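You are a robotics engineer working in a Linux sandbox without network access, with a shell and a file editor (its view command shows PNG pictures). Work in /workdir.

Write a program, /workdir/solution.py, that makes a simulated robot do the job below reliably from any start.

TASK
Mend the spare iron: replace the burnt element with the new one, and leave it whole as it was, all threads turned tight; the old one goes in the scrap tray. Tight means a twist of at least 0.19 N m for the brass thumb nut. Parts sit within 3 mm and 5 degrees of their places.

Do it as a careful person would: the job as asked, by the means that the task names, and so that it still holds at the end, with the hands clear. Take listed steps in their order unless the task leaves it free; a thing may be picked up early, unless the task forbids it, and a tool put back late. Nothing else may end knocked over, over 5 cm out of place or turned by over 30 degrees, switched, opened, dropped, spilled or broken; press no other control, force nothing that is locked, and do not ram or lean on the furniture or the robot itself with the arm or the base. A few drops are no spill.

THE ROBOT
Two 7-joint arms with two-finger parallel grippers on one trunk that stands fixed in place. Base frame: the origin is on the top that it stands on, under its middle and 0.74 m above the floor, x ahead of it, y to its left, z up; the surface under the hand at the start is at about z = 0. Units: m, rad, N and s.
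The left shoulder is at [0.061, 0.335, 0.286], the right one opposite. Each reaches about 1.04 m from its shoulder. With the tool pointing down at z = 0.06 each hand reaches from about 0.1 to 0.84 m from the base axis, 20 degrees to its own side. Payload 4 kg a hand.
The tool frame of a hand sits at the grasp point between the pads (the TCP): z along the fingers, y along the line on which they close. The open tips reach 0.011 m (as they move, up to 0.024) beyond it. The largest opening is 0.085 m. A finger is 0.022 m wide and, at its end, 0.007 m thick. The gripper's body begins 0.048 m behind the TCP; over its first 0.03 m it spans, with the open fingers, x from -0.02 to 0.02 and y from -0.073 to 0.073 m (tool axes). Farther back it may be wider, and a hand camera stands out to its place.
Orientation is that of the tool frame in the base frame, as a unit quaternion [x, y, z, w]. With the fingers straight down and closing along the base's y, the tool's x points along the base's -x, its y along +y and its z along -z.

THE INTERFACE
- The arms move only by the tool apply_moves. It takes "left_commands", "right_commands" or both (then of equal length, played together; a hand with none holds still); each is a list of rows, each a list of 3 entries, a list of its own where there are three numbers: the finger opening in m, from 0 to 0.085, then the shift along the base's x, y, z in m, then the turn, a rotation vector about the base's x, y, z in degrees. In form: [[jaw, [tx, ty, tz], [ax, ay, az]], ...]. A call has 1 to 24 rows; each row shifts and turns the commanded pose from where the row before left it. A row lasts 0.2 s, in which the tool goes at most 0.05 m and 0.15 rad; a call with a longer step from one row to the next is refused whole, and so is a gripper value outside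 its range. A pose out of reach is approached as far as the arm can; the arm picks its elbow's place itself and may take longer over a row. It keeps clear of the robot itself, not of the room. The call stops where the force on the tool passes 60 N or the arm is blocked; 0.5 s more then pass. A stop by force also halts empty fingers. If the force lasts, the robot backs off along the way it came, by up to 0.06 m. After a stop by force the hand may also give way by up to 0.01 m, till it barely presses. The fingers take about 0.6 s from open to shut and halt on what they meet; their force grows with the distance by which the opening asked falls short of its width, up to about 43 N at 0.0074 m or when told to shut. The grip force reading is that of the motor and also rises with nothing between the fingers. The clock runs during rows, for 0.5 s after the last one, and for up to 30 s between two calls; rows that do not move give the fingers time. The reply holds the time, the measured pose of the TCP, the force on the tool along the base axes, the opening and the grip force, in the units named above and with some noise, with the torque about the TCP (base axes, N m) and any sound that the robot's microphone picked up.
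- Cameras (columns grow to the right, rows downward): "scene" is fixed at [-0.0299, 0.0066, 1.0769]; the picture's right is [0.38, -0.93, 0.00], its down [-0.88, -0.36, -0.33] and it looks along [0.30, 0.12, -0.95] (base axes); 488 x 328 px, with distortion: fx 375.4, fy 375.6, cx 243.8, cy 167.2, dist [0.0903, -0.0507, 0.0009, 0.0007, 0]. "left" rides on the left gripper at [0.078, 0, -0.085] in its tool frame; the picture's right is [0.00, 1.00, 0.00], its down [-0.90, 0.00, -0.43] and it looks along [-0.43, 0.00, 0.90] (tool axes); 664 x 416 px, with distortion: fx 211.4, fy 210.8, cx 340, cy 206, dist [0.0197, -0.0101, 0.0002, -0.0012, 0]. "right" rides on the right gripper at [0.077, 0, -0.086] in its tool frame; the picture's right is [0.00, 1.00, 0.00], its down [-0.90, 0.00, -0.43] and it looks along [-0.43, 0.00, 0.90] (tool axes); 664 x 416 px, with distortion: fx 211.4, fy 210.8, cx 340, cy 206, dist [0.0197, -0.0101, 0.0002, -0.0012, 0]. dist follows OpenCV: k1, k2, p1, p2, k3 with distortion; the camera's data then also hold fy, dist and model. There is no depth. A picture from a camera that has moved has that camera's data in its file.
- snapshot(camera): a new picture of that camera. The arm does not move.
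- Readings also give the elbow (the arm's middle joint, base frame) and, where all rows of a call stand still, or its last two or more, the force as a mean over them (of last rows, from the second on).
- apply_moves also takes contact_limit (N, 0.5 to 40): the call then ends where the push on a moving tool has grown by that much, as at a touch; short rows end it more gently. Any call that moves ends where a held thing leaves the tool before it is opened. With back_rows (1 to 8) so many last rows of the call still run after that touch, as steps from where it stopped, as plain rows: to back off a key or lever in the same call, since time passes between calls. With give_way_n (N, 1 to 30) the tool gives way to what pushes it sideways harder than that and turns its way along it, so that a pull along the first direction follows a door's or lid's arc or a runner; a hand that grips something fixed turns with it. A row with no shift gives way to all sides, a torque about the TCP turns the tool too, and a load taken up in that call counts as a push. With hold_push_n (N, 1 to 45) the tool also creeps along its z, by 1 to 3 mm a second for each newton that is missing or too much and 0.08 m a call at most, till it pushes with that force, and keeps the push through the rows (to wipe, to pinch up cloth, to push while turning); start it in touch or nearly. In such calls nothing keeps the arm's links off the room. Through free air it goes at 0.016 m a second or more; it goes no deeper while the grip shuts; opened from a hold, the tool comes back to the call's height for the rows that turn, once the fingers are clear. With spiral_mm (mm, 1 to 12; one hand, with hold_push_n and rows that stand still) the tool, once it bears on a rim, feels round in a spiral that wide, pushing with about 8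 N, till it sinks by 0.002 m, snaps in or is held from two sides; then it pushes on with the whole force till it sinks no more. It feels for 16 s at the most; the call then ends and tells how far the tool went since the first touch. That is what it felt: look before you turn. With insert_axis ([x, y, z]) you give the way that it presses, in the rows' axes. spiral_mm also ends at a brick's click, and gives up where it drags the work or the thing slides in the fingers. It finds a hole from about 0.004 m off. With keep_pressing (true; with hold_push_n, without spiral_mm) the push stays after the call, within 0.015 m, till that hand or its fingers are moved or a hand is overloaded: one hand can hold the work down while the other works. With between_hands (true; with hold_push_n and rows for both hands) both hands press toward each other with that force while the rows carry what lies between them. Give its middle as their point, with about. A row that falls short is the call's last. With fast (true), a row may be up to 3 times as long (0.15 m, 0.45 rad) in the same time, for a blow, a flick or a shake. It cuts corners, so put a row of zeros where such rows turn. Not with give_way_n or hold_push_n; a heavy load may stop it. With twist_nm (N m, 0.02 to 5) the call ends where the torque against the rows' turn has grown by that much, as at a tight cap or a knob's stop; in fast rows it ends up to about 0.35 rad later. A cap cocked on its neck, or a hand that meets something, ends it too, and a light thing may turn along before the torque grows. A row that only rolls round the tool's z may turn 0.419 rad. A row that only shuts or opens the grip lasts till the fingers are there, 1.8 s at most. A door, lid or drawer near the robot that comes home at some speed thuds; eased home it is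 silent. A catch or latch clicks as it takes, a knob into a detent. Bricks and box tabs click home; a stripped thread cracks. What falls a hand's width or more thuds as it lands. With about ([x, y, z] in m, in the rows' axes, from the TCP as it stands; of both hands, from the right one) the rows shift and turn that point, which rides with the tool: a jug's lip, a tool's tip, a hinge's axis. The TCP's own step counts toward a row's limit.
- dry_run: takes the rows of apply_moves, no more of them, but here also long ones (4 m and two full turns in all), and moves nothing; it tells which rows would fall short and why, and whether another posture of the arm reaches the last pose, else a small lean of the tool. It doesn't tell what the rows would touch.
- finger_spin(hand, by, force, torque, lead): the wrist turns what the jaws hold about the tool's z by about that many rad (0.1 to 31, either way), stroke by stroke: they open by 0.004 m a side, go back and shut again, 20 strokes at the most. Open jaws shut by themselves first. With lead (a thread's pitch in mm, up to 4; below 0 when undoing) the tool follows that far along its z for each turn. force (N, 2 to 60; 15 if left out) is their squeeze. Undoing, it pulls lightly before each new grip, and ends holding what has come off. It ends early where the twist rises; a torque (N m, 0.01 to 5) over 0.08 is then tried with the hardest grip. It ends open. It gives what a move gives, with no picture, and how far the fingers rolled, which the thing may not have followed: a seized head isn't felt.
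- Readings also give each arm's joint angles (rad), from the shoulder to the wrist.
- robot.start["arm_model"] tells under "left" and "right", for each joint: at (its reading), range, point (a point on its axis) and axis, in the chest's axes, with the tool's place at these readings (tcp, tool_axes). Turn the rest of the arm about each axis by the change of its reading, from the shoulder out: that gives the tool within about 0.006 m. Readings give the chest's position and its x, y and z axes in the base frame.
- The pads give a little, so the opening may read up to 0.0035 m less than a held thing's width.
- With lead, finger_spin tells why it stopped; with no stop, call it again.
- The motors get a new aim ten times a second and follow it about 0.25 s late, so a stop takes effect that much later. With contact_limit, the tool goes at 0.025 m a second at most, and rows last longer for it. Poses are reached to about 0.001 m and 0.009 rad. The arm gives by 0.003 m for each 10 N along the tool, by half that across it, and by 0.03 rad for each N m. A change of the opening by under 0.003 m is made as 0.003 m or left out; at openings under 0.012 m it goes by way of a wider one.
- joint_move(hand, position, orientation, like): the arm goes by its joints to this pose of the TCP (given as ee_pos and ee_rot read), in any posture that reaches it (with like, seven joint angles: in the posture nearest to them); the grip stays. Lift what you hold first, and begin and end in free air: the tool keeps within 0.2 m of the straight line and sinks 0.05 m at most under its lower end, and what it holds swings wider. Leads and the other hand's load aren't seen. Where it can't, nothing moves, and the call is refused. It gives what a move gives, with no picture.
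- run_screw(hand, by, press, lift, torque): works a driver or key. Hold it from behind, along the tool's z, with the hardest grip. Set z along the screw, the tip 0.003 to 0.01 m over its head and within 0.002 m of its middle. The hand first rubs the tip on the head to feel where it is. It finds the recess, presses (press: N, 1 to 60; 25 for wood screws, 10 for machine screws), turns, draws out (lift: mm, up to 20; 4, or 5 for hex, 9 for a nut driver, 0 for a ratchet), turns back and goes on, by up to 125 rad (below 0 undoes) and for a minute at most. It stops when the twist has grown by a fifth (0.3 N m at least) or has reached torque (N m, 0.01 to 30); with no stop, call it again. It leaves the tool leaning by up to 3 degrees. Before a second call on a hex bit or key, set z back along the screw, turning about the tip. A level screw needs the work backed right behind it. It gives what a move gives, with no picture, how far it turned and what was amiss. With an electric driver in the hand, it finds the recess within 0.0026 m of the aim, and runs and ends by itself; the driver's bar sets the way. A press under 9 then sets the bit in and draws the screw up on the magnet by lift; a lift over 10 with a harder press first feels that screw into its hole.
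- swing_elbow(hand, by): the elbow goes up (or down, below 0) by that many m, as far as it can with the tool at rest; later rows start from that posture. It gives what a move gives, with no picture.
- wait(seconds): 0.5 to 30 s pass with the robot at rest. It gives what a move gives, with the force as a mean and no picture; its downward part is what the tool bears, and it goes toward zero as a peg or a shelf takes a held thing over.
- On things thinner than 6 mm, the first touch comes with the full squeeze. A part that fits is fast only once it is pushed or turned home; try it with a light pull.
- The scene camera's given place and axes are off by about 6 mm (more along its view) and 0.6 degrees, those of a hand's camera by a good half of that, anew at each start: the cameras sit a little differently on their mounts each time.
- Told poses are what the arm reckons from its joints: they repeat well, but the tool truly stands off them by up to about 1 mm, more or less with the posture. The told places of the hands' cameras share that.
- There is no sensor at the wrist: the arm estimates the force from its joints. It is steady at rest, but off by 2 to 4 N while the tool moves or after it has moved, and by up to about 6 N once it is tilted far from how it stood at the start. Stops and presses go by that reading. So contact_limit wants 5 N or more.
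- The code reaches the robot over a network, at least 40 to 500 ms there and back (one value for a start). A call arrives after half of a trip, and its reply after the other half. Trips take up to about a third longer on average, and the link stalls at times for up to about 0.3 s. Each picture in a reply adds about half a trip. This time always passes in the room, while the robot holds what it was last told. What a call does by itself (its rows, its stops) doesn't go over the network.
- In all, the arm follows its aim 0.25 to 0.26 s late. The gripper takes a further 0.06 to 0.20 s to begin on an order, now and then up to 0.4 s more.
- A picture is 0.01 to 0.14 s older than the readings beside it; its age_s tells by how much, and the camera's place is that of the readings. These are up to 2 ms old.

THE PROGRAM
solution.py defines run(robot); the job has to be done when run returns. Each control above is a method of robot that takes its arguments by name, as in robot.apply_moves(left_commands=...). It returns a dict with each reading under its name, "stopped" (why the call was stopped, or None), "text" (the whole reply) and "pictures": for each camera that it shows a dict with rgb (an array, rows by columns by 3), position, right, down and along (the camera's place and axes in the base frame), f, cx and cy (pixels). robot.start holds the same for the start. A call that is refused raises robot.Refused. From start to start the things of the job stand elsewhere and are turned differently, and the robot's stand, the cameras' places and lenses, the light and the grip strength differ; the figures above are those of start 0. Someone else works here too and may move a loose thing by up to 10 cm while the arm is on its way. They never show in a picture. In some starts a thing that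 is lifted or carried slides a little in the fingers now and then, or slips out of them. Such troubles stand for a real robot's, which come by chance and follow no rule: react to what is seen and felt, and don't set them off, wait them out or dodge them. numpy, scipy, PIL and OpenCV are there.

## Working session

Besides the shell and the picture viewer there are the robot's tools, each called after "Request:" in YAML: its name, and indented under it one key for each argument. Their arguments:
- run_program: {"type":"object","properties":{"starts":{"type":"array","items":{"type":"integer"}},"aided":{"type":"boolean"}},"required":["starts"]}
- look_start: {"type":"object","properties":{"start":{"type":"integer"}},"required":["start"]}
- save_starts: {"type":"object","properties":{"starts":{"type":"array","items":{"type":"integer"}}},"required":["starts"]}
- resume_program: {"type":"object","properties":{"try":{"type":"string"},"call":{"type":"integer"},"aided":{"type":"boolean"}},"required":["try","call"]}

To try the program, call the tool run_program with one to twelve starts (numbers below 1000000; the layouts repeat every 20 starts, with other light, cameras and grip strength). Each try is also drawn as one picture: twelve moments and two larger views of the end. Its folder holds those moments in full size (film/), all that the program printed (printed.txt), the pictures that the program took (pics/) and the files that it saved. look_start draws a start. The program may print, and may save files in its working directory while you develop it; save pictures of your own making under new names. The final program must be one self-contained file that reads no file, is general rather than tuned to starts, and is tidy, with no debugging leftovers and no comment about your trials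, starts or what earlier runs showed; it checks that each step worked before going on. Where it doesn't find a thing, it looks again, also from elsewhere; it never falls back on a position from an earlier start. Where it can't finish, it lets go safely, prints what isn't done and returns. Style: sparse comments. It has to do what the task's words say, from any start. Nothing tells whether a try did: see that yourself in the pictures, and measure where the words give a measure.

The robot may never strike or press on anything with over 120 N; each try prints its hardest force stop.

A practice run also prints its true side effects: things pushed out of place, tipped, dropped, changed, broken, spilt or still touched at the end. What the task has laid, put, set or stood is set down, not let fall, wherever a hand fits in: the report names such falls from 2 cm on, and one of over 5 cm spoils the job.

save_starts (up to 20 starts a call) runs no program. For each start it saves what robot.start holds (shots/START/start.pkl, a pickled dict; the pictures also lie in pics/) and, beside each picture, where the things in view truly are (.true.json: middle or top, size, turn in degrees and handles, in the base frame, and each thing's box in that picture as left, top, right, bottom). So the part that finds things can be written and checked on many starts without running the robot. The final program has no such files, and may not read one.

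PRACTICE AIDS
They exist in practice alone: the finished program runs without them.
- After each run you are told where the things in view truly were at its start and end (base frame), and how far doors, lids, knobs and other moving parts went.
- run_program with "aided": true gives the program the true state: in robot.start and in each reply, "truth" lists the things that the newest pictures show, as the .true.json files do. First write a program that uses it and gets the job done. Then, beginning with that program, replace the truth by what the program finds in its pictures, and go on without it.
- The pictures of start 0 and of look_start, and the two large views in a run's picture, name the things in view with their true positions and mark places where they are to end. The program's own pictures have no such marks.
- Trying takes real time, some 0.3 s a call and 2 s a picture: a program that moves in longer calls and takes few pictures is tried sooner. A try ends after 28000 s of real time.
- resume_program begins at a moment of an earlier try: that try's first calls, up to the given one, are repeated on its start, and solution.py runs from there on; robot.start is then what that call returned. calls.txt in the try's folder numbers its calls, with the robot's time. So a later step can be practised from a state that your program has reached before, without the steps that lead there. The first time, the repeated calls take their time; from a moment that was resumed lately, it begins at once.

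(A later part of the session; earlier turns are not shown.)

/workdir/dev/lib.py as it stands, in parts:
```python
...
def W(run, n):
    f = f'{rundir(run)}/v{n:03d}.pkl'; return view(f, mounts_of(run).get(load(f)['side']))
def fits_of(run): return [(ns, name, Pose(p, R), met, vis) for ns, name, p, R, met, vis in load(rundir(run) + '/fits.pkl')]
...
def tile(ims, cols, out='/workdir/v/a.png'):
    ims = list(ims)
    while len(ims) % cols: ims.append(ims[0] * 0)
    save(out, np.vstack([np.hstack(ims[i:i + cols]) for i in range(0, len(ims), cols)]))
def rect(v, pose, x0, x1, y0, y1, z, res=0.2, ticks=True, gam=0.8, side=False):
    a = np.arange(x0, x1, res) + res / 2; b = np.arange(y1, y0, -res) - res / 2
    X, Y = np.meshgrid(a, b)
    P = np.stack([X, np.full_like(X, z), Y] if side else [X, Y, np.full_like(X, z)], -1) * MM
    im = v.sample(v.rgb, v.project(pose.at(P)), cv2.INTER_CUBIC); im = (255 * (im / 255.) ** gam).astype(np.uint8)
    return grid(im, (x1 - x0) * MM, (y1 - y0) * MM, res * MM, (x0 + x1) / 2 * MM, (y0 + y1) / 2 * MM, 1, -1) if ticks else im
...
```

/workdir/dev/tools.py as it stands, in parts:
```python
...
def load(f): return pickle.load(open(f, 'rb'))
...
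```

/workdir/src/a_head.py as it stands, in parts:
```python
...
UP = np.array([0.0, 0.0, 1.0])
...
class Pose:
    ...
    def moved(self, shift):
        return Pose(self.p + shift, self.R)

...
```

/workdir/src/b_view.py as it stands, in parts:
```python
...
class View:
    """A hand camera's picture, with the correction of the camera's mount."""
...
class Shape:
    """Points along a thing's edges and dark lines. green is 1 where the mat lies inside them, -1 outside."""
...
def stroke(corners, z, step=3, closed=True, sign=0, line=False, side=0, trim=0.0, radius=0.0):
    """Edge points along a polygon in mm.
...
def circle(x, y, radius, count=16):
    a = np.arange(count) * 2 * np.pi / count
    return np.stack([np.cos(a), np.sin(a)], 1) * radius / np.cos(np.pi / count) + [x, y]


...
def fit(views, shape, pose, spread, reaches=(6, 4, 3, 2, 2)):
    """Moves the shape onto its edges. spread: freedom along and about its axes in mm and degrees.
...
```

View /workdir/start0/pics/000_scene.png

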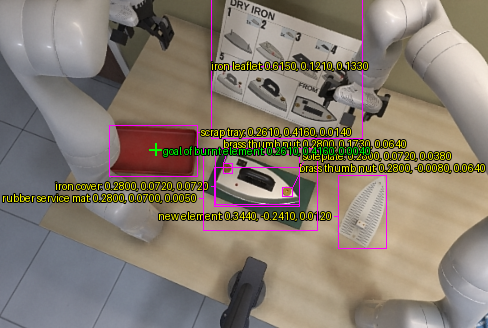

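```bash
cd /workdir && grep -n "===== 4" -A45 runs/020_start0/log.txt | cut -c1-230; sed -n '322,336p' runs/020_start0/calls.txt | cut -c1-200
```

```text
252: 317  509.6  ===== 4 take the pressure plate off
253- 317  509.6  plan pressure plate [(426.7 37.0 0.0 y-90.01 t0.00)] -> [left (88.0 0.0 34.0 y-0.00 t0.00) (426.7 37.0 0.0 y-90.01 t0.00)]
254- 317  509.6  take left pressure plate (88.0 0.0 34.0 y-0.00 t0.00)
255- 320  514.6    reach 0.001 0.6 (0.5 -0.1 72.9 a0.3) (0.3 0.5 -0.5 a0.3) F [ 1. -0. -1.]
256- 321  514.6    look 63 left (282.0 84.6 106.7 y-90.16 t0.26) w 0.0336 F [ 1.2 -0.5 -0.9]
257- 321  514.6    settle [v63] pressure plate (282.4 172.6 23.2 y-90.03 t0.00) d [-0.5  0.7 -0. ] [ 0.   -0.   -0.02] met 0.88 vis 0.85
258- 322  518.2    feel left (282.4 84.6 57.2 y-90.03 t0.00) -> 0.0000
259- 326  521.9    reach (-0.3 -0.2 0.5 a0.5) (0.0 -0.6 -0.1 a0.5) (-0.1 -0.1 -0.3 a0.1) (-0.1 -0.1 0.5 a0.3) (-0.2 0.1 -0.6 a0.1) F [ 1. -0.  0.]
260- 327  521.9    look 64 left (282.2 84.7 56.6 y-90.08 t0.11) w 0.0336 F [ 0.8 -0.1  0.3]
261- 327  521.9    settle [v64] pressure plate (282.4 172.5 23.2 y-89.99 t0.00) d [ 0.1 -0.   0. ] [0.   0.   0.04] met 0.72 vis 0.71
262- 329  523.6    look 65 left (282.1 85.2 56.8 y-90.16 t0.26) w 0.0127 F [-0.8  0.3  1. ]
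263- 329  523.6  lift left
264- 330  525.2    feel left (282.1 85.2 68.8 y-90.16 t0.26) 20 -> 0.0000
265- 332  527.1    look 66 left (282.5 85.4 113.1 y-90.16 t0.32) w 0.0127 F [ 0.3  0.1 -3.5]
266- 332  527.1    settle [v66] pressure plate (283.3 172.6 79.9 y-90.27 t1.15) d [0.4 0.  0.5] [ 1.07  0.1  -0.36] met 0.84 vis 0.63
267- 332  527.1  put_aside left
268- 332  527.1    free_spot pressure plate left (87.2 0.3 33.3 y0.11 t0.83) (426.7 37.0 0.0 y-90.01 t0.00) -> (426.7 37.0 0.0 y-90.01 t0.00)
269- 332  527.1    set_down left (426.7 37.0 0.0 y-90.01 t0.00)
270- 334  531.1      !! apply_moves {} heard: thud
271- 334  531.1      reach 0.001 0.6 (-0.0 -0.8 105.7 a0.5) (0.6 -0.1 0.6 a0.3) F [ 0.  2. -4.]
272- 335  531.1      look 67 left (427.6 -50.2 73.9 y-90.16 t0.92) w 0.0127 F [ 0.3  1.5 -3.7]
273- 335  531.1      settle [v67] pressure plate (427.6 37.7 40.0 y-90.22 t0.25) d [-0.9 -0.1 -0.3] [ 0.04 -0.03  0.05] met 0.90 vis 0.65
274- 339  535.3      reach 0.001 (0.5 0.8 28.4 a0.3) (-0.1 0.6 0.2 a0.3) (-0.8 0.3 -0.5 a0.6) (0.4 -0.3 0.2 a0.6) (0.3 -0.5 0.1 a0.4) F [ 1.  0. -4.]
275- 340  537.1        !! apply_moves {'contact_limit': 8} stopped in row 4 (left hand): the force on the tool changed by as much as was asked; the commanded pose now lies on the row's line, as far along as the tool got
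276- 342  539.5        !! apply_moves {'contact_limit': 8} stopped in row 2 (left hand): the force on the tool changed by as much as was asked; the commanded pose now lies on the row's line, as far along as the tool got
277- 342  539.5      feel left (427.1 -51.0 32.8 y-89.95 t0.86) -> 0.0035
278- 342  539.5      release left pressure plate
279- 345  542.0      look 68 left (427.1 -50.8 86.4 y-89.84 t0.92) w 0.0265 F [ 0.2 -0.1  0.6]
280- 345  542.0      settle [v68] pressure plate (427.3 37.7 -0.0 y-90.60 t0.00) d [-0.6  0.6 -0. ] [ 0.   -0.   -0.59] met 0.55 vis 0.82
281- 345  542.0      settle [v68] pressure plate (427.8 36.8 3.5 y-89.95 t1.14) d [0.2 1.1 3.5] [-1.14  0.03  0.05] met 0.87 vis 0.83
282- 345  542.0     T new element [0.344, -0.241, 0.012] -9.0 0
283- 345  542.0     T pressure plate [0.426, -0.062, 0.016] -90.0 0
284- 345  542.0     T iron cover [0.441, 0.195, 0.05] -90.0 0
285- 345  542.0     T brass thumb nut [0.331, -0.056, 0.016] -105.0 0
286- 345  542.0     T brass thumb nut [0.232, -0.056, 0.016] -106.0 0
287- 345  542.0     T burnt element [0.425, -0.06, 0.012] -91.0 0
288- 345  542.0     T rubber service mat [0.28, 0.07, 0.005] -90.0 0
289- 345  542.0     T soleplate [0.281, 0.072, 0.038] -90.0 0
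290- 345  542.0  ===== 5 put the burnt element in the scrap tray
291- 348  549.7  reach 0.001 0.6 (15.0 6.6 0.3 a0.5) (0.1 0.1 -0.1 a0.4) F [-0. -0.  0.]
292- 349  549.7  look 69 left (348.0 453.5 199.9 y179.89 t0.41) w 0.0853 F [-0.2 -0.3  0. ]
293- 349  549.7  settle [v69] scrap tray (264.3 417.4 -0.0 y108.68 t0.00) d [-0.1  0.4 -0. ] [0.   0.   0.08] met 1.00 vis 0.59
294- 349  549.7  plan burnt element [(296.0 323.6 4.0 y108.68 t0.00) (232.6 511.2 4.0 y-71.32 t0.00)] [0 180] range(-20, 31, 5) -> [right (32.4 0.0 30.5 y-0.00 t15.00) (296.0 323.6 4.0 y108.68 t0.00)]
295- 349  549.7  take right burnt element (32.4 0.0 30.5 y-0.00 t15.00)
296- 354  563.3    !! swing_elbow {'hand': 'right', 'by': 0.016113449302492366} 
297- 355  564.5    reach 0.001 0.6 (0.2 0.6 79.5 a0.3) (-0.1 0.0 0.3 a0.4) F [0. 1. 0.]
322 518.2 s apply_moves
323 519.1 s apply_moves
324 520.0 s apply_moves
325 521.0 s apply_moves
326 521.9 s apply_moves
327 522.1 s snapshot
328 523.6 s apply_moves
329 523.8 s snapshot
330 525.2 s apply_moves
331 527.1 s apply_moves
332 527.3 s snapshot
333 529.8 s apply_moves
334 531.1 s apply_moves
335 531.3 s snapshot
336 532.4 s apply_moves
```

```bash
cd /workdir && cat > solution.py <<'E'
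import numpy as np
def run(robot):
    def show(tag):
        r = robot.snapshot(camera='left')
        w = robot.wait(seconds=0.5)
        s = tag + ' ee %s F %s' % (np.round(np.array(w['left_ee_pos'])*1000,1), w.get('left_mean force', w['left_wrist_force']))
        for t in r['truth']:
            if ('burnt' in t['name'] or 'pressure' in t['name']) and 'foot_top_z' in t: s += ' | %s %s y%s t%s' % (t['name'][:5], t['centre'], t['yaw'], t['tilt'])
        print(s)
    def mv(*rows): 
        r = robot.apply_moves(left_commands=[[0.0, list(x), [0,0,0]] for x in rows])
        if r['stopped'] or 'heard' in r['text']: print('  !', r['stopped'], [l for l in r['text'].split('\n') if 'heard' in l])
    show('start')
    mv((0,0,.004),(0,0,.004)); show('up 8')
    for k in range(3):
        robot.wait(seconds=5); show('wait')
    mv((.001,0,0),(-.002,0,0),(.001,0,0)); show('wiggle x')
    mv((0,.001,0),(0,-.002,0),(0,.001,0)); show('wiggle y')
    mv((.002,0,0),(0,0,0),(-.004,0,0),(0,0,0),(.002,0,0)); show('wiggle x2')
    mv((0,.002,0),(0,0,0),(0,-.004,0),(0,0,0),(0,.002,0)); show('wiggle y2')
    mv((0,0,.004),(0,0,.004),(0,0,.004)); show('up 20')
    robot.wait(seconds=5); show('wait')
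E
```

```text
(no output)
```

Request:
resume_program:
  try: "020_start0"
  call: 329
  aided: true

```text
start 0: the program ran to its end; ended at 572 s after 32 calls; force stops 0; side effects: mend plate is still touched; picture: runs/021_start0/film.png
truly, at the start (base frame, m): new element middle [0.344, -0.241, 0.012], turned -9.0 degrees; iron cover middle [0.28, 0.072, 0.072], turned -90.0 degrees; brass thumb nut middle [0.28, 0.173, 0.064], turned -90.0 degrees; brass thumb nut middle [0.28, -0.008, 0.064], turned -90.0 degrees; scrap tray top [0.261, 0.416, 0.004], turned -71.0 degrees; iron leaflet middle [0.615, 0.121, 0.133], turned -92.0 degrees; scrap tray middle [0.261, 0.416, 0.014], turned -71.0 degrees; rubber service mat middle [0.28, 0.07, 0.005], turned -90.0 degrees; soleplate middle [0.28, 0.072, 0.038], turned -90.0 degrees
truly, at the end (base frame, m): new element middle [0.344, -0.241, 0.012], turned -9.0 degrees; pressure plate middle [0.282, 0.075, 0.057], turned -90.0 degrees; iron cover middle [0.441, 0.195, 0.05], turned -90.0 degrees; brass thumb nut middle [0.331, -0.056, 0.016], turned -105.0 degrees; brass thumb nut middle [0.232, -0.056, 0.016], turned -106.0 degrees; burnt element middle [0.281, 0.075, 0.046], turned -90.0 degrees; soleplate middle [0.282, 0.072, 0.038], turned -90.0 degrees; rubber service mat middle [0.281, 0.07, 0.005], turned -90.0 degrees; striped t-shirt middle [0.218, -0.661, 0.032], its own corners (two of the hem, then the upper outer ends) [[0.139, -0.665, 0.001], [0.211, -0.657, 0.001], [0.267, -0.759, 0.001], [0.163, -0.584, 0.001]], the middle of its top edge [0.302, -0.683, 0.005], 20% lying open; iron leaflet middle [0.615, 0.121, 0.133], turned -92.0 degrees; scrap tray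 middle [0.261, 0.416, 0.014], turned -71.0 degrees
start ee [282.2  84.9  56.9] F [-2.41, 0.91, 1.08] | press [0.282, 0.074, 0.036] y-90.0 t0 | burnt [0.282, 0.074, 0.033] y-90.0 t0
up 8 ee [282.   85.4  64.6] F [0.33, 0.08, -4.16] | press [0.282, 0.075, 0.045] y-90.0 t0 | burnt [0.282, 0.074, 0.041] y-90.0 t0
wait ee [282.   85.4  64.7] F [0.34, 0.1, -4.25] | press [0.281, 0.075, 0.044] y-90.0 t0 | burnt [0.282, 0.075, 0.041] y-90.0 t0
wait ee [282.   85.4  64.7] F [0.25, 0.1, -4.18] | press [0.281, 0.075, 0.044] y-90.0 t0 | burnt [0.282, 0.075, 0.041] y-90.0 t0
wait ee [282.   85.4  64.7] F [0.23, 0.09, -4.14] | press [0.281, 0.075, 0.044] y-90.0 t0 | burnt [0.282, 0.075, 0.041] y-90.0 t0
wiggle x ee [282.   85.3  64.6] F [0.12, -0.04, -4.01] | press [0.282, 0.074, 0.044] y-90.0 t0 | burnt [0.282, 0.074, 0.041] y-90.0 t0
wiggle y ee [282.4  84.5  65.5] F [-0.72, 0.68, -4.71] | press [0.282, 0.074, 0.045] y-90.0 t0 | burnt [0.282, 0.074, 0.041] y-90.0 t0
wiggle x2 ee [282.5  84.8  65.3] F [-0.77, 0.1, -4.47] | press [0.282, 0.074, 0.045] y-90.0 t0 | burnt [0.282, 0.074, 0.04] y-90.0 t1
wiggle y2 ee [282.4  85.1  65.1] F [-1.37, -0.25, -3.14] | press [0.282, 0.074, 0.045] y-90.0 t0 | burnt [0.282, 0.074, 0.038] y-90.0 t3
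up 20 ee [281.9  85.3  77.2] F [-1.01, -1.11, -4.17] | press [0.281, 0.074, 0.057] y-90.0 t0 | burnt [0.281, 0.075, 0.046] y-90.0 t8
wait ee [282.4  85.5  77.1] F [0.27, -0.2, -4.21] | press [0.282, 0.075, 0.057] y-90.0 t0 | burnt [0.281, 0.075, 0.046] y-90.0 t8
```

```bash
cd /workdir && ls runs/021_start0/pics | head -30 && python -c "
import cv2,glob,numpy as np
fs=sorted(glob.glob('runs/021_start0/pics/*left.png'))
print(len(fs))
ims=[cv2.imread(f) for f in (fs[0],fs[1],fs[-3],fs[-1])]
ims=[cv2.resize(i[130:416,220:460],None,fx=2.5,fy=2.5,interpolation=cv2.INTER_CUBIC) for i in ims]
ims=[(255*(i/255.)**0.7).astype(np.uint8) for i in ims]
cv2.imwrite('v/a.png',np.vstack([np.hstack(ims[:2]),np.hstack(ims[2:])]))
"
```

```text
372_left.json
372_left.png
373_left.json
373_left.png
376_left.json
376_left.png
379_left.json
379_left.png
382_left.json
382_left.png
386_left.json
386_left.png
389_left.json
389_left.png
392_left.json
392_left.png
395_left.json
395_left.png
398_left.json
398_left.png
401_left.json
401_left.png
404_left.json
404_left.png
12
```

View /workdir/v/a.png

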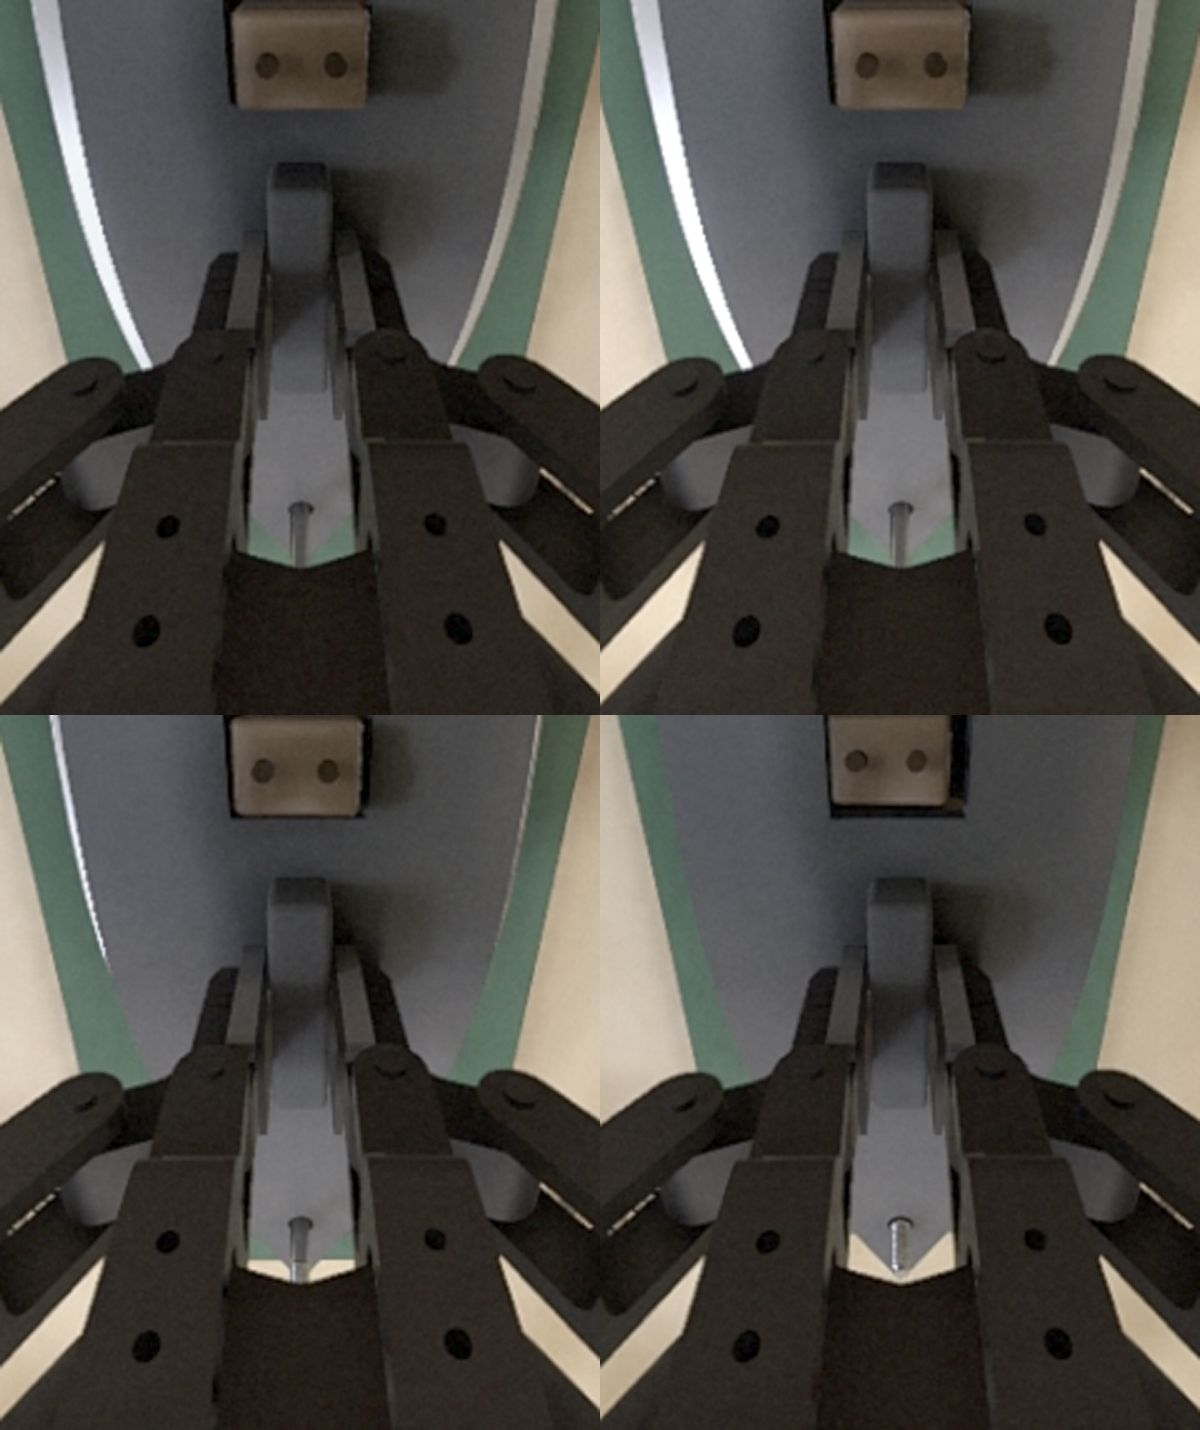

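```bash
cd /workdir && python -c "
import cv2,glob,numpy as np
fs=sorted(glob.glob('runs/021_start0/pics/*left.png'))
ims=[cv2.imread(f) for f in (fs[1],fs[2],fs[-4],fs[-3],fs[-2])]
ims=[cv2.imread('runs/020_start0/pics/'+sorted(__import__('os').listdir('runs/020_start0/pics'))[0].replace('.json','.png'))]*0+ims
ims=[cv2.resize(i[0:200,230:450],None,fx=2.5,fy=2.5,interpolation=cv2.INTER_CUBIC) for i in ims]
ims=[(255*(i/255.)**0.6).astype(np.uint8) for i in ims]; ims.append(ims[0]*0)
cv2.imwrite('v/a.png',np.vstack([np.hstack(ims[:3]),np.hstack(ims[3:])]))
"; grep -h "pressure plate" runs/0{19,20}_start*/log.txt | grep -v " T " | head -0; for r in runs/019_start* runs/020_start*; do echo $r; grep -A16 "===== 4" $r/log.txt | grep look | cut -c1-140; done
```

```text
runs/019_start0
 314  506.1    look 61 left (281.9 84.5 106.8 y-90.00 t0.11) w 0.0336 F [ 0.3 -1.2  0.4]
 320  513.4    look 62 left (281.5 85.3 57.5 y-90.00 t0.11) w 0.0336 F [ 1.3  0.1 -0.2]
 322  515.0    look 63 left (281.4 85.2 57.5 y-90.00 t0.11) w 0.0127 F [ 1.3 -0.1 -0.2]
 325  518.8    look 64 left (282.2 85.2 114.3 y-90.16 t0.11) w 0.0127 F [ 0.5 -0.2 -2.8]
 330  524.6      look 65 left (427.0 -51.4 74.7 y-90.00 t0.67) w 0.0127 F [ 0.4 -1.3 -3.5]
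runs/019_start2
runs/019_start7
 293  479.4    look 59 left (229.6 34.7 107.3 y-90.49 t0.26) w 0.0337 F [ 0.2  0.1 -0.7]
 298  485.7    look 60 left (227.7 34.8 57.1 y-90.00 t0.00) w 0.0337 F [ 0.  -1.1 -1.6]
 300  487.5    look 61 left (227.8 34.8 57.1 y-90.00 t0.00) w 0.0128 F [-0.1 -1.  -1.3]
 303  491.0    look 62 left (227.9 35.2 113.7 y-90.08 t0.16) w 0.0128 F [-0.5  0.3 -4.9]
runs/020_start0
 321  514.6    look 63 left (282.0 84.6 106.7 y-90.16 t0.26) w 0.0336 F [ 1.2 -0.5 -0.9]
 327  521.9    look 64 left (282.2 84.7 56.6 y-90.08 t0.11) w 0.0336 F [ 0.8 -0.1  0.3]
 329  523.6    look 65 left (282.1 85.2 56.8 y-90.16 t0.26) w 0.0127 F [-0.8  0.3  1. ]
 332  527.1    look 66 left (282.5 85.4 113.1 y-90.16 t0.32) w 0.0127 F [ 0.3  0.1 -3.5]
runs/020_start2
runs/020_start7
 277  445.2    look 57 left (230.4 35.0 107.1 y-89.92 t0.32) w 0.0337 F [0.8 0.5 0.9]
 280  449.7    look 58 left (228.3 35.0 57.0 y-89.84 t0.16) w 0.0337 F [ 0.3 -0.7  0.2]
 283  452.1    look 59 left (227.7 35.1 58.1 y-90.32 t1.13) w 0.0337 F [0.4 0.5 0.5]
 285  453.6    look 60 left (228.0 34.7 58.5 y-90.00 t0.92) w 0.0132 F [-0.6 -0.9 -0.8]
```

View /workdir/v/a.png

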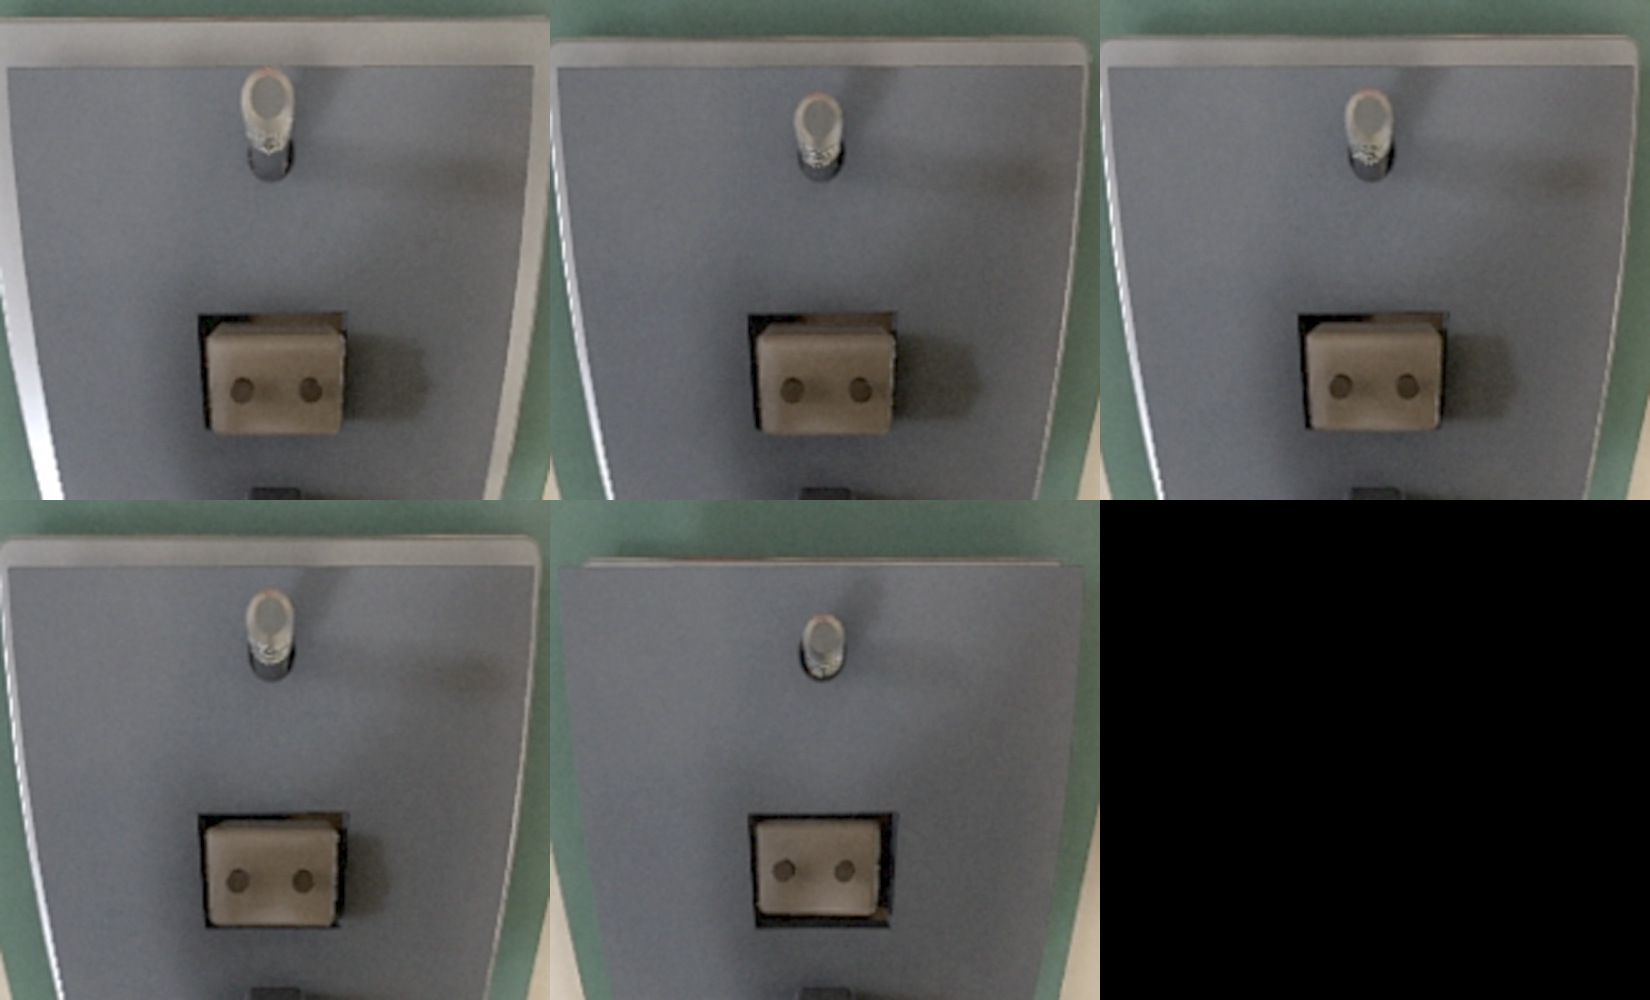

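```bash
cd /workdir && cat > dev/x_head.py <<'E'
import numpy as np
def run(robot):
    J=[0.0]
    def show(tag):
        r = robot.snapshot(camera='left')
        w = robot.wait(seconds=0.5)
        s = tag + ' ee %s F %s' % (np.round(np.array(w['left_ee_pos'])*1000,1), w.get('left_mean force', w['left_wrist_force']))
        for t in r['truth']:
            if ('burnt' in t['name'] or 'pressure' in t['name']) and 'foot_top_z' in t: s += ' | %s %s y%s t%s' % (t['name'][:5], t['centre'], t['yaw'], t['tilt'])
        print(s)
    def mv(*rows, **k): 
        r = robot.apply_moves(left_commands=[[J[0], list(x[:3]), list(x[3:]) or [0,0,0]] for x in rows], **k)
        if r['stopped'] or 'heard' in r['text']: print('  !', r['stopped'], [l for l in r['text'].split('\n') if 'heard' in l])
    def grip(j): J[0]=j; mv((0,0,0))
E
cat dev/x_head.py > solution.py; cat >> solution.py <<'E'
    mv((0,0,.004),(0,0,.004),(0,0,.004)); show('up 12')
    mv((0,0,-.004),(0,0,-.004),(0,0,-.004)); show('down')
    mv((0,0,.004),(0,0,.004),(0,0,.004)); show('up 12')
    mv((0,0,-.004),(0,0,-.004),(0,0,-.004),(0,0,-.002)); show('pressed')
    mv((0,0,.002),(0,0,.004),(0,0,.004),(0,0,.004)); show('up 12')
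    mv((0,0,-.004),(0,0,-.004),(0,0,-.004)); show('down')
    grip(.03); show('open'); grip(0)
    mv((0,0,.004),(0,0,.004),(0,0,.004)); show('regrip up 12')
E
```

```text
(no output)
```

Request:
resume_program:
  try: "020_start0"
  call: 329
  aided: true

```text
start 0: the program ran to its end; ended at 548 s after 25 calls; force stops 0; side effects: mend plate is still touched; picture: runs/022_start0/film.png
truly, at the start (base frame, m): new element middle [0.344, -0.241, 0.012], turned -9.0 degrees; iron cover middle [0.28, 0.072, 0.072], turned -90.0 degrees; brass thumb nut middle [0.28, 0.173, 0.064], turned -90.0 degrees; brass thumb nut middle [0.28, -0.008, 0.064], turned -90.0 degrees; scrap tray top [0.261, 0.416, 0.004], turned -71.0 degrees; iron leaflet middle [0.615, 0.121, 0.133], turned -92.0 degrees; scrap tray middle [0.261, 0.416, 0.014], turned -71.0 degrees; rubber service mat middle [0.28, 0.07, 0.005], turned -90.0 degrees; soleplate middle [0.28, 0.072, 0.038], turned -90.0 degrees
truly, at the end (base frame, m): new element middle [0.344, -0.241, 0.012], turned -9.0 degrees; pressure plate middle [0.282, 0.074, 0.048], turned -90.0 degrees; iron cover middle [0.441, 0.195, 0.05], turned -90.0 degrees; brass thumb nut middle [0.331, -0.056, 0.016], turned -105.0 degrees; brass thumb nut middle [0.232, -0.056, 0.016], turned -106.0 degrees; burnt element middle [0.282, 0.073, 0.033], turned -90.0 degrees; soleplate middle [0.281, 0.072, 0.038], turned -90.0 degrees; rubber service mat middle [0.28, 0.07, 0.005], turned -90.0 degrees; striped t-shirt middle [0.218, -0.661, 0.032], its own corners (two of the hem, then the upper outer ends) [[0.139, -0.665, 0.001], [0.211, -0.657, 0.001], [0.267, -0.759, 0.001], [0.163, -0.584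, 0.001]], the middle of its top edge [0.302, -0.683, 0.005], 20% lying open; iron leaflet middle [0.615, 0.121, 0.133], turned -92.0 degrees; scrap tray middle [0.261, 0.416, 0.014], turned -71.0 degrees
up 12 ee [281.9  85.3  69.1] F [-0.13, -0.03, -3.46] | press [0.281, 0.074, 0.049] y-90.0 t0 | burnt [0.282, 0.074, 0.046] y-90.0 t0
down ee [282.3  85.2  56.9] F [-1.72, -0.06, -4.58] | press [0.282, 0.074, 0.037] y-90.0 t0 | burnt [0.282, 0.074, 0.033] y-90.0 t0
up 12 ee [282.1  85.2  68.5] F [0.68, 1.2, -4.38] | press [0.282, 0.074, 0.048] y-90.0 t0 | burnt [0.282, 0.074, 0.045] y-90.0 t0
pressed ee [282.2  84.7  56.7] F [0.66, -0.93, 0.24] | press [0.281, 0.074, 0.036] y-90.0 t0 | burnt [0.282, 0.074, 0.033] y-90.0 t0
up 12 ee [282.2  84.8  68.4] F [-0.34, 0.39, -4.81] | press [0.282, 0.074, 0.048] y-90.0 t0 | burnt [0.282, 0.074, 0.045] y-90.0 t0
down ee [282.1  84.4  57.1] F [0.13, 0.24, -3.79] | press [0.281, 0.074, 0.037] y-90.0 t0 | burnt [0.282, 0.074, 0.033] y-90.0 t0
open ee [281.9  85.   56.7] F [0.3, 0.18, 0.7] | press [0.282, 0.073, 0.036] y-90.0 t0 | burnt [0.282, 0.073, 0.033] y-90.0 t0
regrip up 12 ee [282.4  85.3  68.7] F [0.12, 0.49, -1.93] | press [0.282, 0.073, 0.049] y-90.0 t0 | burnt [0.282, 0.073, 0.033] y-90.0 t0
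```

```bash
cd /workdir && cat dev/bundle.py | head -40; cat > dev/m3.py <<'E'
exec(open('/workdir/dev/lib.py').read())
F=fits_of('020_start0')
p=[f for f in F if 64 in f[0]][-1][2].moved(-0.003*UP)
F7=fits_of('020_start7')
print([(f[0],f[1],round(f[4],2)) for f in F7 if f[1] in('burnt element','new element')])
p7=[f for f in F7 if 58 in f[0]][-1][2].moved(-0.003*UP)
ims=[]
for v,q in ((W('020_start0',63),p),(W('020_start0',64),p),(W('020_start7',57),p7),(W('020_start7',58),p7)):
    ims.append(rect(v,q,15,60,-22,22,22,res=0.1,gam=.6))
tile(ims,4)
E
python dev/m3.py
```

```text
exec(open('/workdir/dev/lib.py').read())
def bundle(build, par, free, groups, reaches=(4, 3, 2, 2), plot=None):
    """groups: (views, pose, spread)"""
    par = dict(par); names = [n for n in par if n in free] if free else list(par)
    groups = [(vs, fit(vs, build(par), p, sp)[0], np.array(sp) * ([MM] * 3 + [np.pi / 180] * 3), p) for vs, p, sp in groups]
    n = len(names); x = np.zeros(n + 6 * len(groups))
    spread = np.concatenate([np.full(n, 3.0)] + [g[2] for g in groups])
    base = np.concatenate([np.zeros(n)] + [np.r_[(g[3].inv() @ g[1]).p, rotvec((g[3].inv() @ g[1]).R)] for g in groups])
    def model(x):
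        q = dict(par)
        for i, k in enumerate(names): q[k] = par[k] + x[i]
        return q, build(q), [g[1] @ Pose(x[n + 6 * i:n + 6 * i + 3], rot(x[n + 6 * i + 3:n + 6 * i + 6])) for i, g in enumerate(groups)]
    for reach in reaches:
        q, sh, poses = model(x)
        tr = [[trace(v, sh, p, reach) for v in g[0]] for g, p in zip(groups, poses)]
        w = np.concatenate([t[3] for ts in tr for t in ts])
        def res(d):
            q, sh, poses = model(x + d)
            return np.concatenate([misses(v, sh, p, t) for g, p, ts in zip(groups, poses, tr) for v, t in zip(g[0], ts)]), w
        x = x + solve(res, len(x), (x + base, spread), reach / 5)
    q, sh, poses = model(x)
    print({k: round(float(q[k]), 2) for k in q})
    for g, p in zip(groups, poses):
        d = g[3].inv() @ p; s = ''
        for v in g[0]:
            t = trace(v, sh, p, 2); m = misses(v, sh, p, t); s += ' %s %d %.2f|' % (os.path.basename(v.name)[:-4], len(m), np.median(abs(m)) if len(m) else 0)
        print('  d', (d.p * 1e3).round(2), np.degrees(rotvec(d.R)).round(2), s)
    return q, sh, poses
def resid_mm(groups, sh, poses, idx, bins):
    out = [[] for _ in bins[1:]]
    for g, p in zip(groups, poses):
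        for v in g[0]:
            t = trace(v, sh, p, 2); m = misses(v, sh, p, t)
            P = sh.points[t[0]]; N = np.cross(sh.tangents[t[0]], UP)
            k = np.sum((v.project(p.at(P + N * 1e-4)) - v.project(p.at(P))) * t[2], 1) / 0.1
            for i, mm, kk, w, pp in zip(t[0], m, k, t[3], P):
                b = np.searchsorted(bins, pp[0] * 1e3) - 1
                if i in idx and w > .5 and 0 <= b < len(out): out[b].append(-mm / kk)
    print('   outward', [round(float(np.median(o)), 2) if o else None for o in out])
[([2], 'new element', 0.83), ([65], 'burnt element', 0.77), ([66], 'burnt element', 0.67), ([66], 'burnt element', 0.67), ([67], 'burnt element', 0.67), ([69], 'burnt element', 0.58), ([71], 'burnt element', 0.57), ([72], 'burnt element', 0.73)]
```

View /workdir/v/a.png

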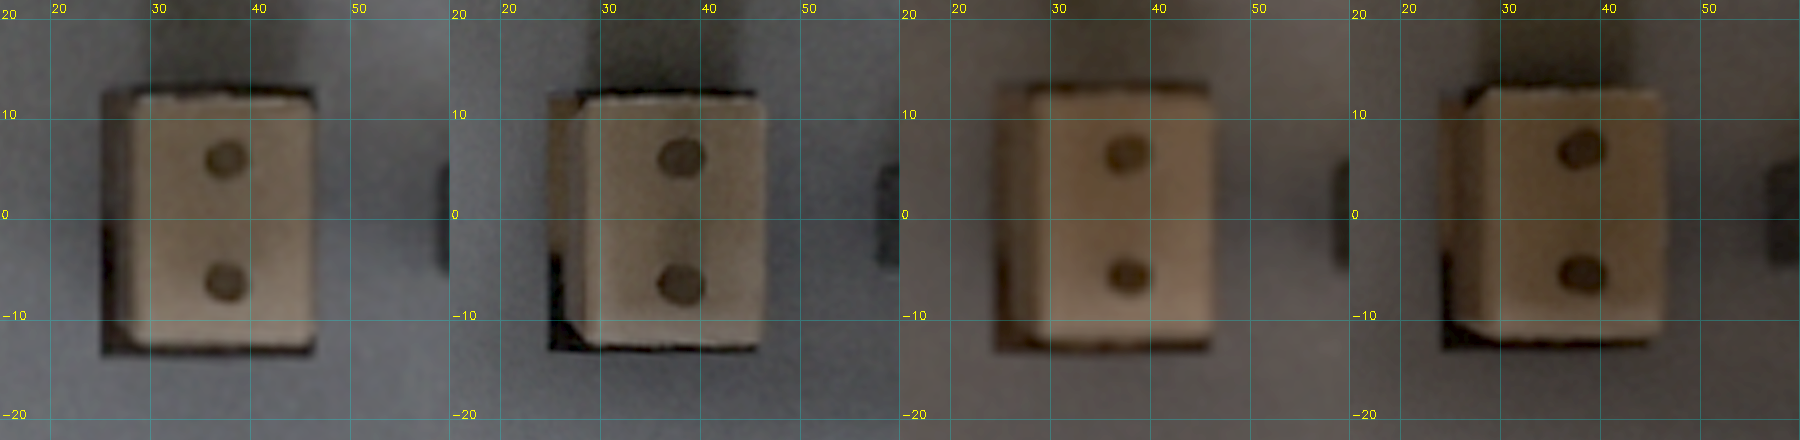

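```bash
cd /workdir && cat > dev/m4.py <<'E'
exec(open('/workdir/dev/lib.py').read())
import json
BLOCK = Shape(stroke([(30,-12),(46,-12),(46,12),(30,12)], 22, step=2, closed=False, trim=0.1), *(stroke(circle(37,y,2.1,12),23.5,sign=1) for y in (-6,6)))
F=fits_of('020_start0'); p=[f for f in F if 64 in f[0]][-1][2].moved(-0.003*UP); v0=W('020_start0',64)
for run in ('021_start0','022_start0'):
  for f in sorted(glob.glob(f'runs/{run}/pics/*left.png')):
    d=json.load(open(f[:-3]+'json')); d['rgb']=cv2.imread(f)[:,:,::-1].copy()
    if 'f' not in d: d['f']=d['fx']
    shift=np.array(d['position'])-v0.told.p
    v=View(d,v0.tool.moved(shift),0.0127,v0.mount)
    r=[fit([v],BLOCK,q,(1,1,1,.01,.01,.01),(4,3,2,2)) for q in (p,p.moved(shift[2]*UP))]
    print(run,f[-12:],'up %.1f'%(shift[2]*1e3),*['| %s met %.2f'%(((x[0].p-q.p)*1e3).round(1),x[1]) for x,q in zip(r,(p,p.moved(shift[2]*UP)))])
E
python dev/m4.py
```

```text
021_start0 372_left.png up 0.5 | [1.2 0.  0.2] met 0.80 | [1.2 0.1 0.1] met 0.83
021_start0 373_left.png up 0.5 | [ 1.2 -0.   0.2] met 0.78 | [1.2 0.1 0.1] met 0.83
021_start0 376_left.png up 8.6 | [ 0.2 -2.   0.6] met 0.47 | [1.1 0.2 0.1] met 0.80
021_start0 379_left.png up 8.4 | [ 0.1 -1.8  0.7] met 0.47 | [1.  0.2 0.2] met 0.83
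021_start0 382_left.png up 8.4 | [ 0.1 -1.8  0.6] met 0.44 | [1.  0.3 0.2] met 0.83
021_start0 386_left.png up 8.4 | [ 0.1 -1.7  0.6] met 0.46 | [1.  0.3 0.1] met 0.83
021_start0 389_left.png up 8.4 | [ 0.1 -1.8  0.6] met 0.48 | [1.  0.3 0.1] met 0.85
021_start0 392_left.png up 9.2 | [ 0.   0.4 -0. ] met 0.35 | [ 1.  -0.4  0.1] met 0.80
021_start0 395_left.png up 9.1 | [ 0.5 -1.6  0.9] met 0.46 | [ 0.8  0.2 -0.5] met 0.83
021_start0 398_left.png up 8.9 | [-0.3 -0.2  0.6] met 0.74 | [-0.3  1.1 -0.6] met 0.59
021_start0 401_left.png up 21.0 | [-1.6 -0.6  0.4] met 0.52 | [1.  1.1 0. ] met 0.49
021_start0 404_left.png up 20.9 | [-1.5 -0.4  0.5] met 0.59 | [ 0.5  1.2 -0.3] met 0.37
022_start0 373_left.png up 0.4 | [ 1.1 -0.1  0.2] met 0.80 | [ 1.1 -0.   0.1] met 0.83
022_start0 375_left.png up 13.1 | [-0.3  0.2 -0. ] met 0.34 | [1.1 0.2 0.1] met 0.80
022_start0 378_left.png up 0.6 | [0.9 0.2 0.3] met 0.80 | [0.9 0.3 0.1] met 0.80
022_start0 381_left.png up 12.4 | [-0.5  0.3 -0.1] met 0.36 | [0.9 0.1 0.2] met 0.80
022_start0 384_left.png up 0.5 | [ 0.9 -0.4  0.4] met 0.80 | [ 0.9 -0.3  0.2] met 0.83
022_start0 387_left.png up 12.4 | [-0.5 -0.1  0. ] met 0.34 | [0.9 0.  0.2] met 0.85
022_start0 390_left.png up 0.8 | [ 1.  -0.6  0.5] met 0.78 | [ 1.  -0.4  0.3] met 0.78
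022_start0 393_left.png up 0.6 | [ 1.3 -0.9  0.6] met 0.80 | [ 1.3 -0.8  0.4] met 0.83
022_start0 397_left.png up 12.5 | [ 0.7 -0.8  0.1] met 0.85 | [-0.7  0.   0.1] met 0.60
```

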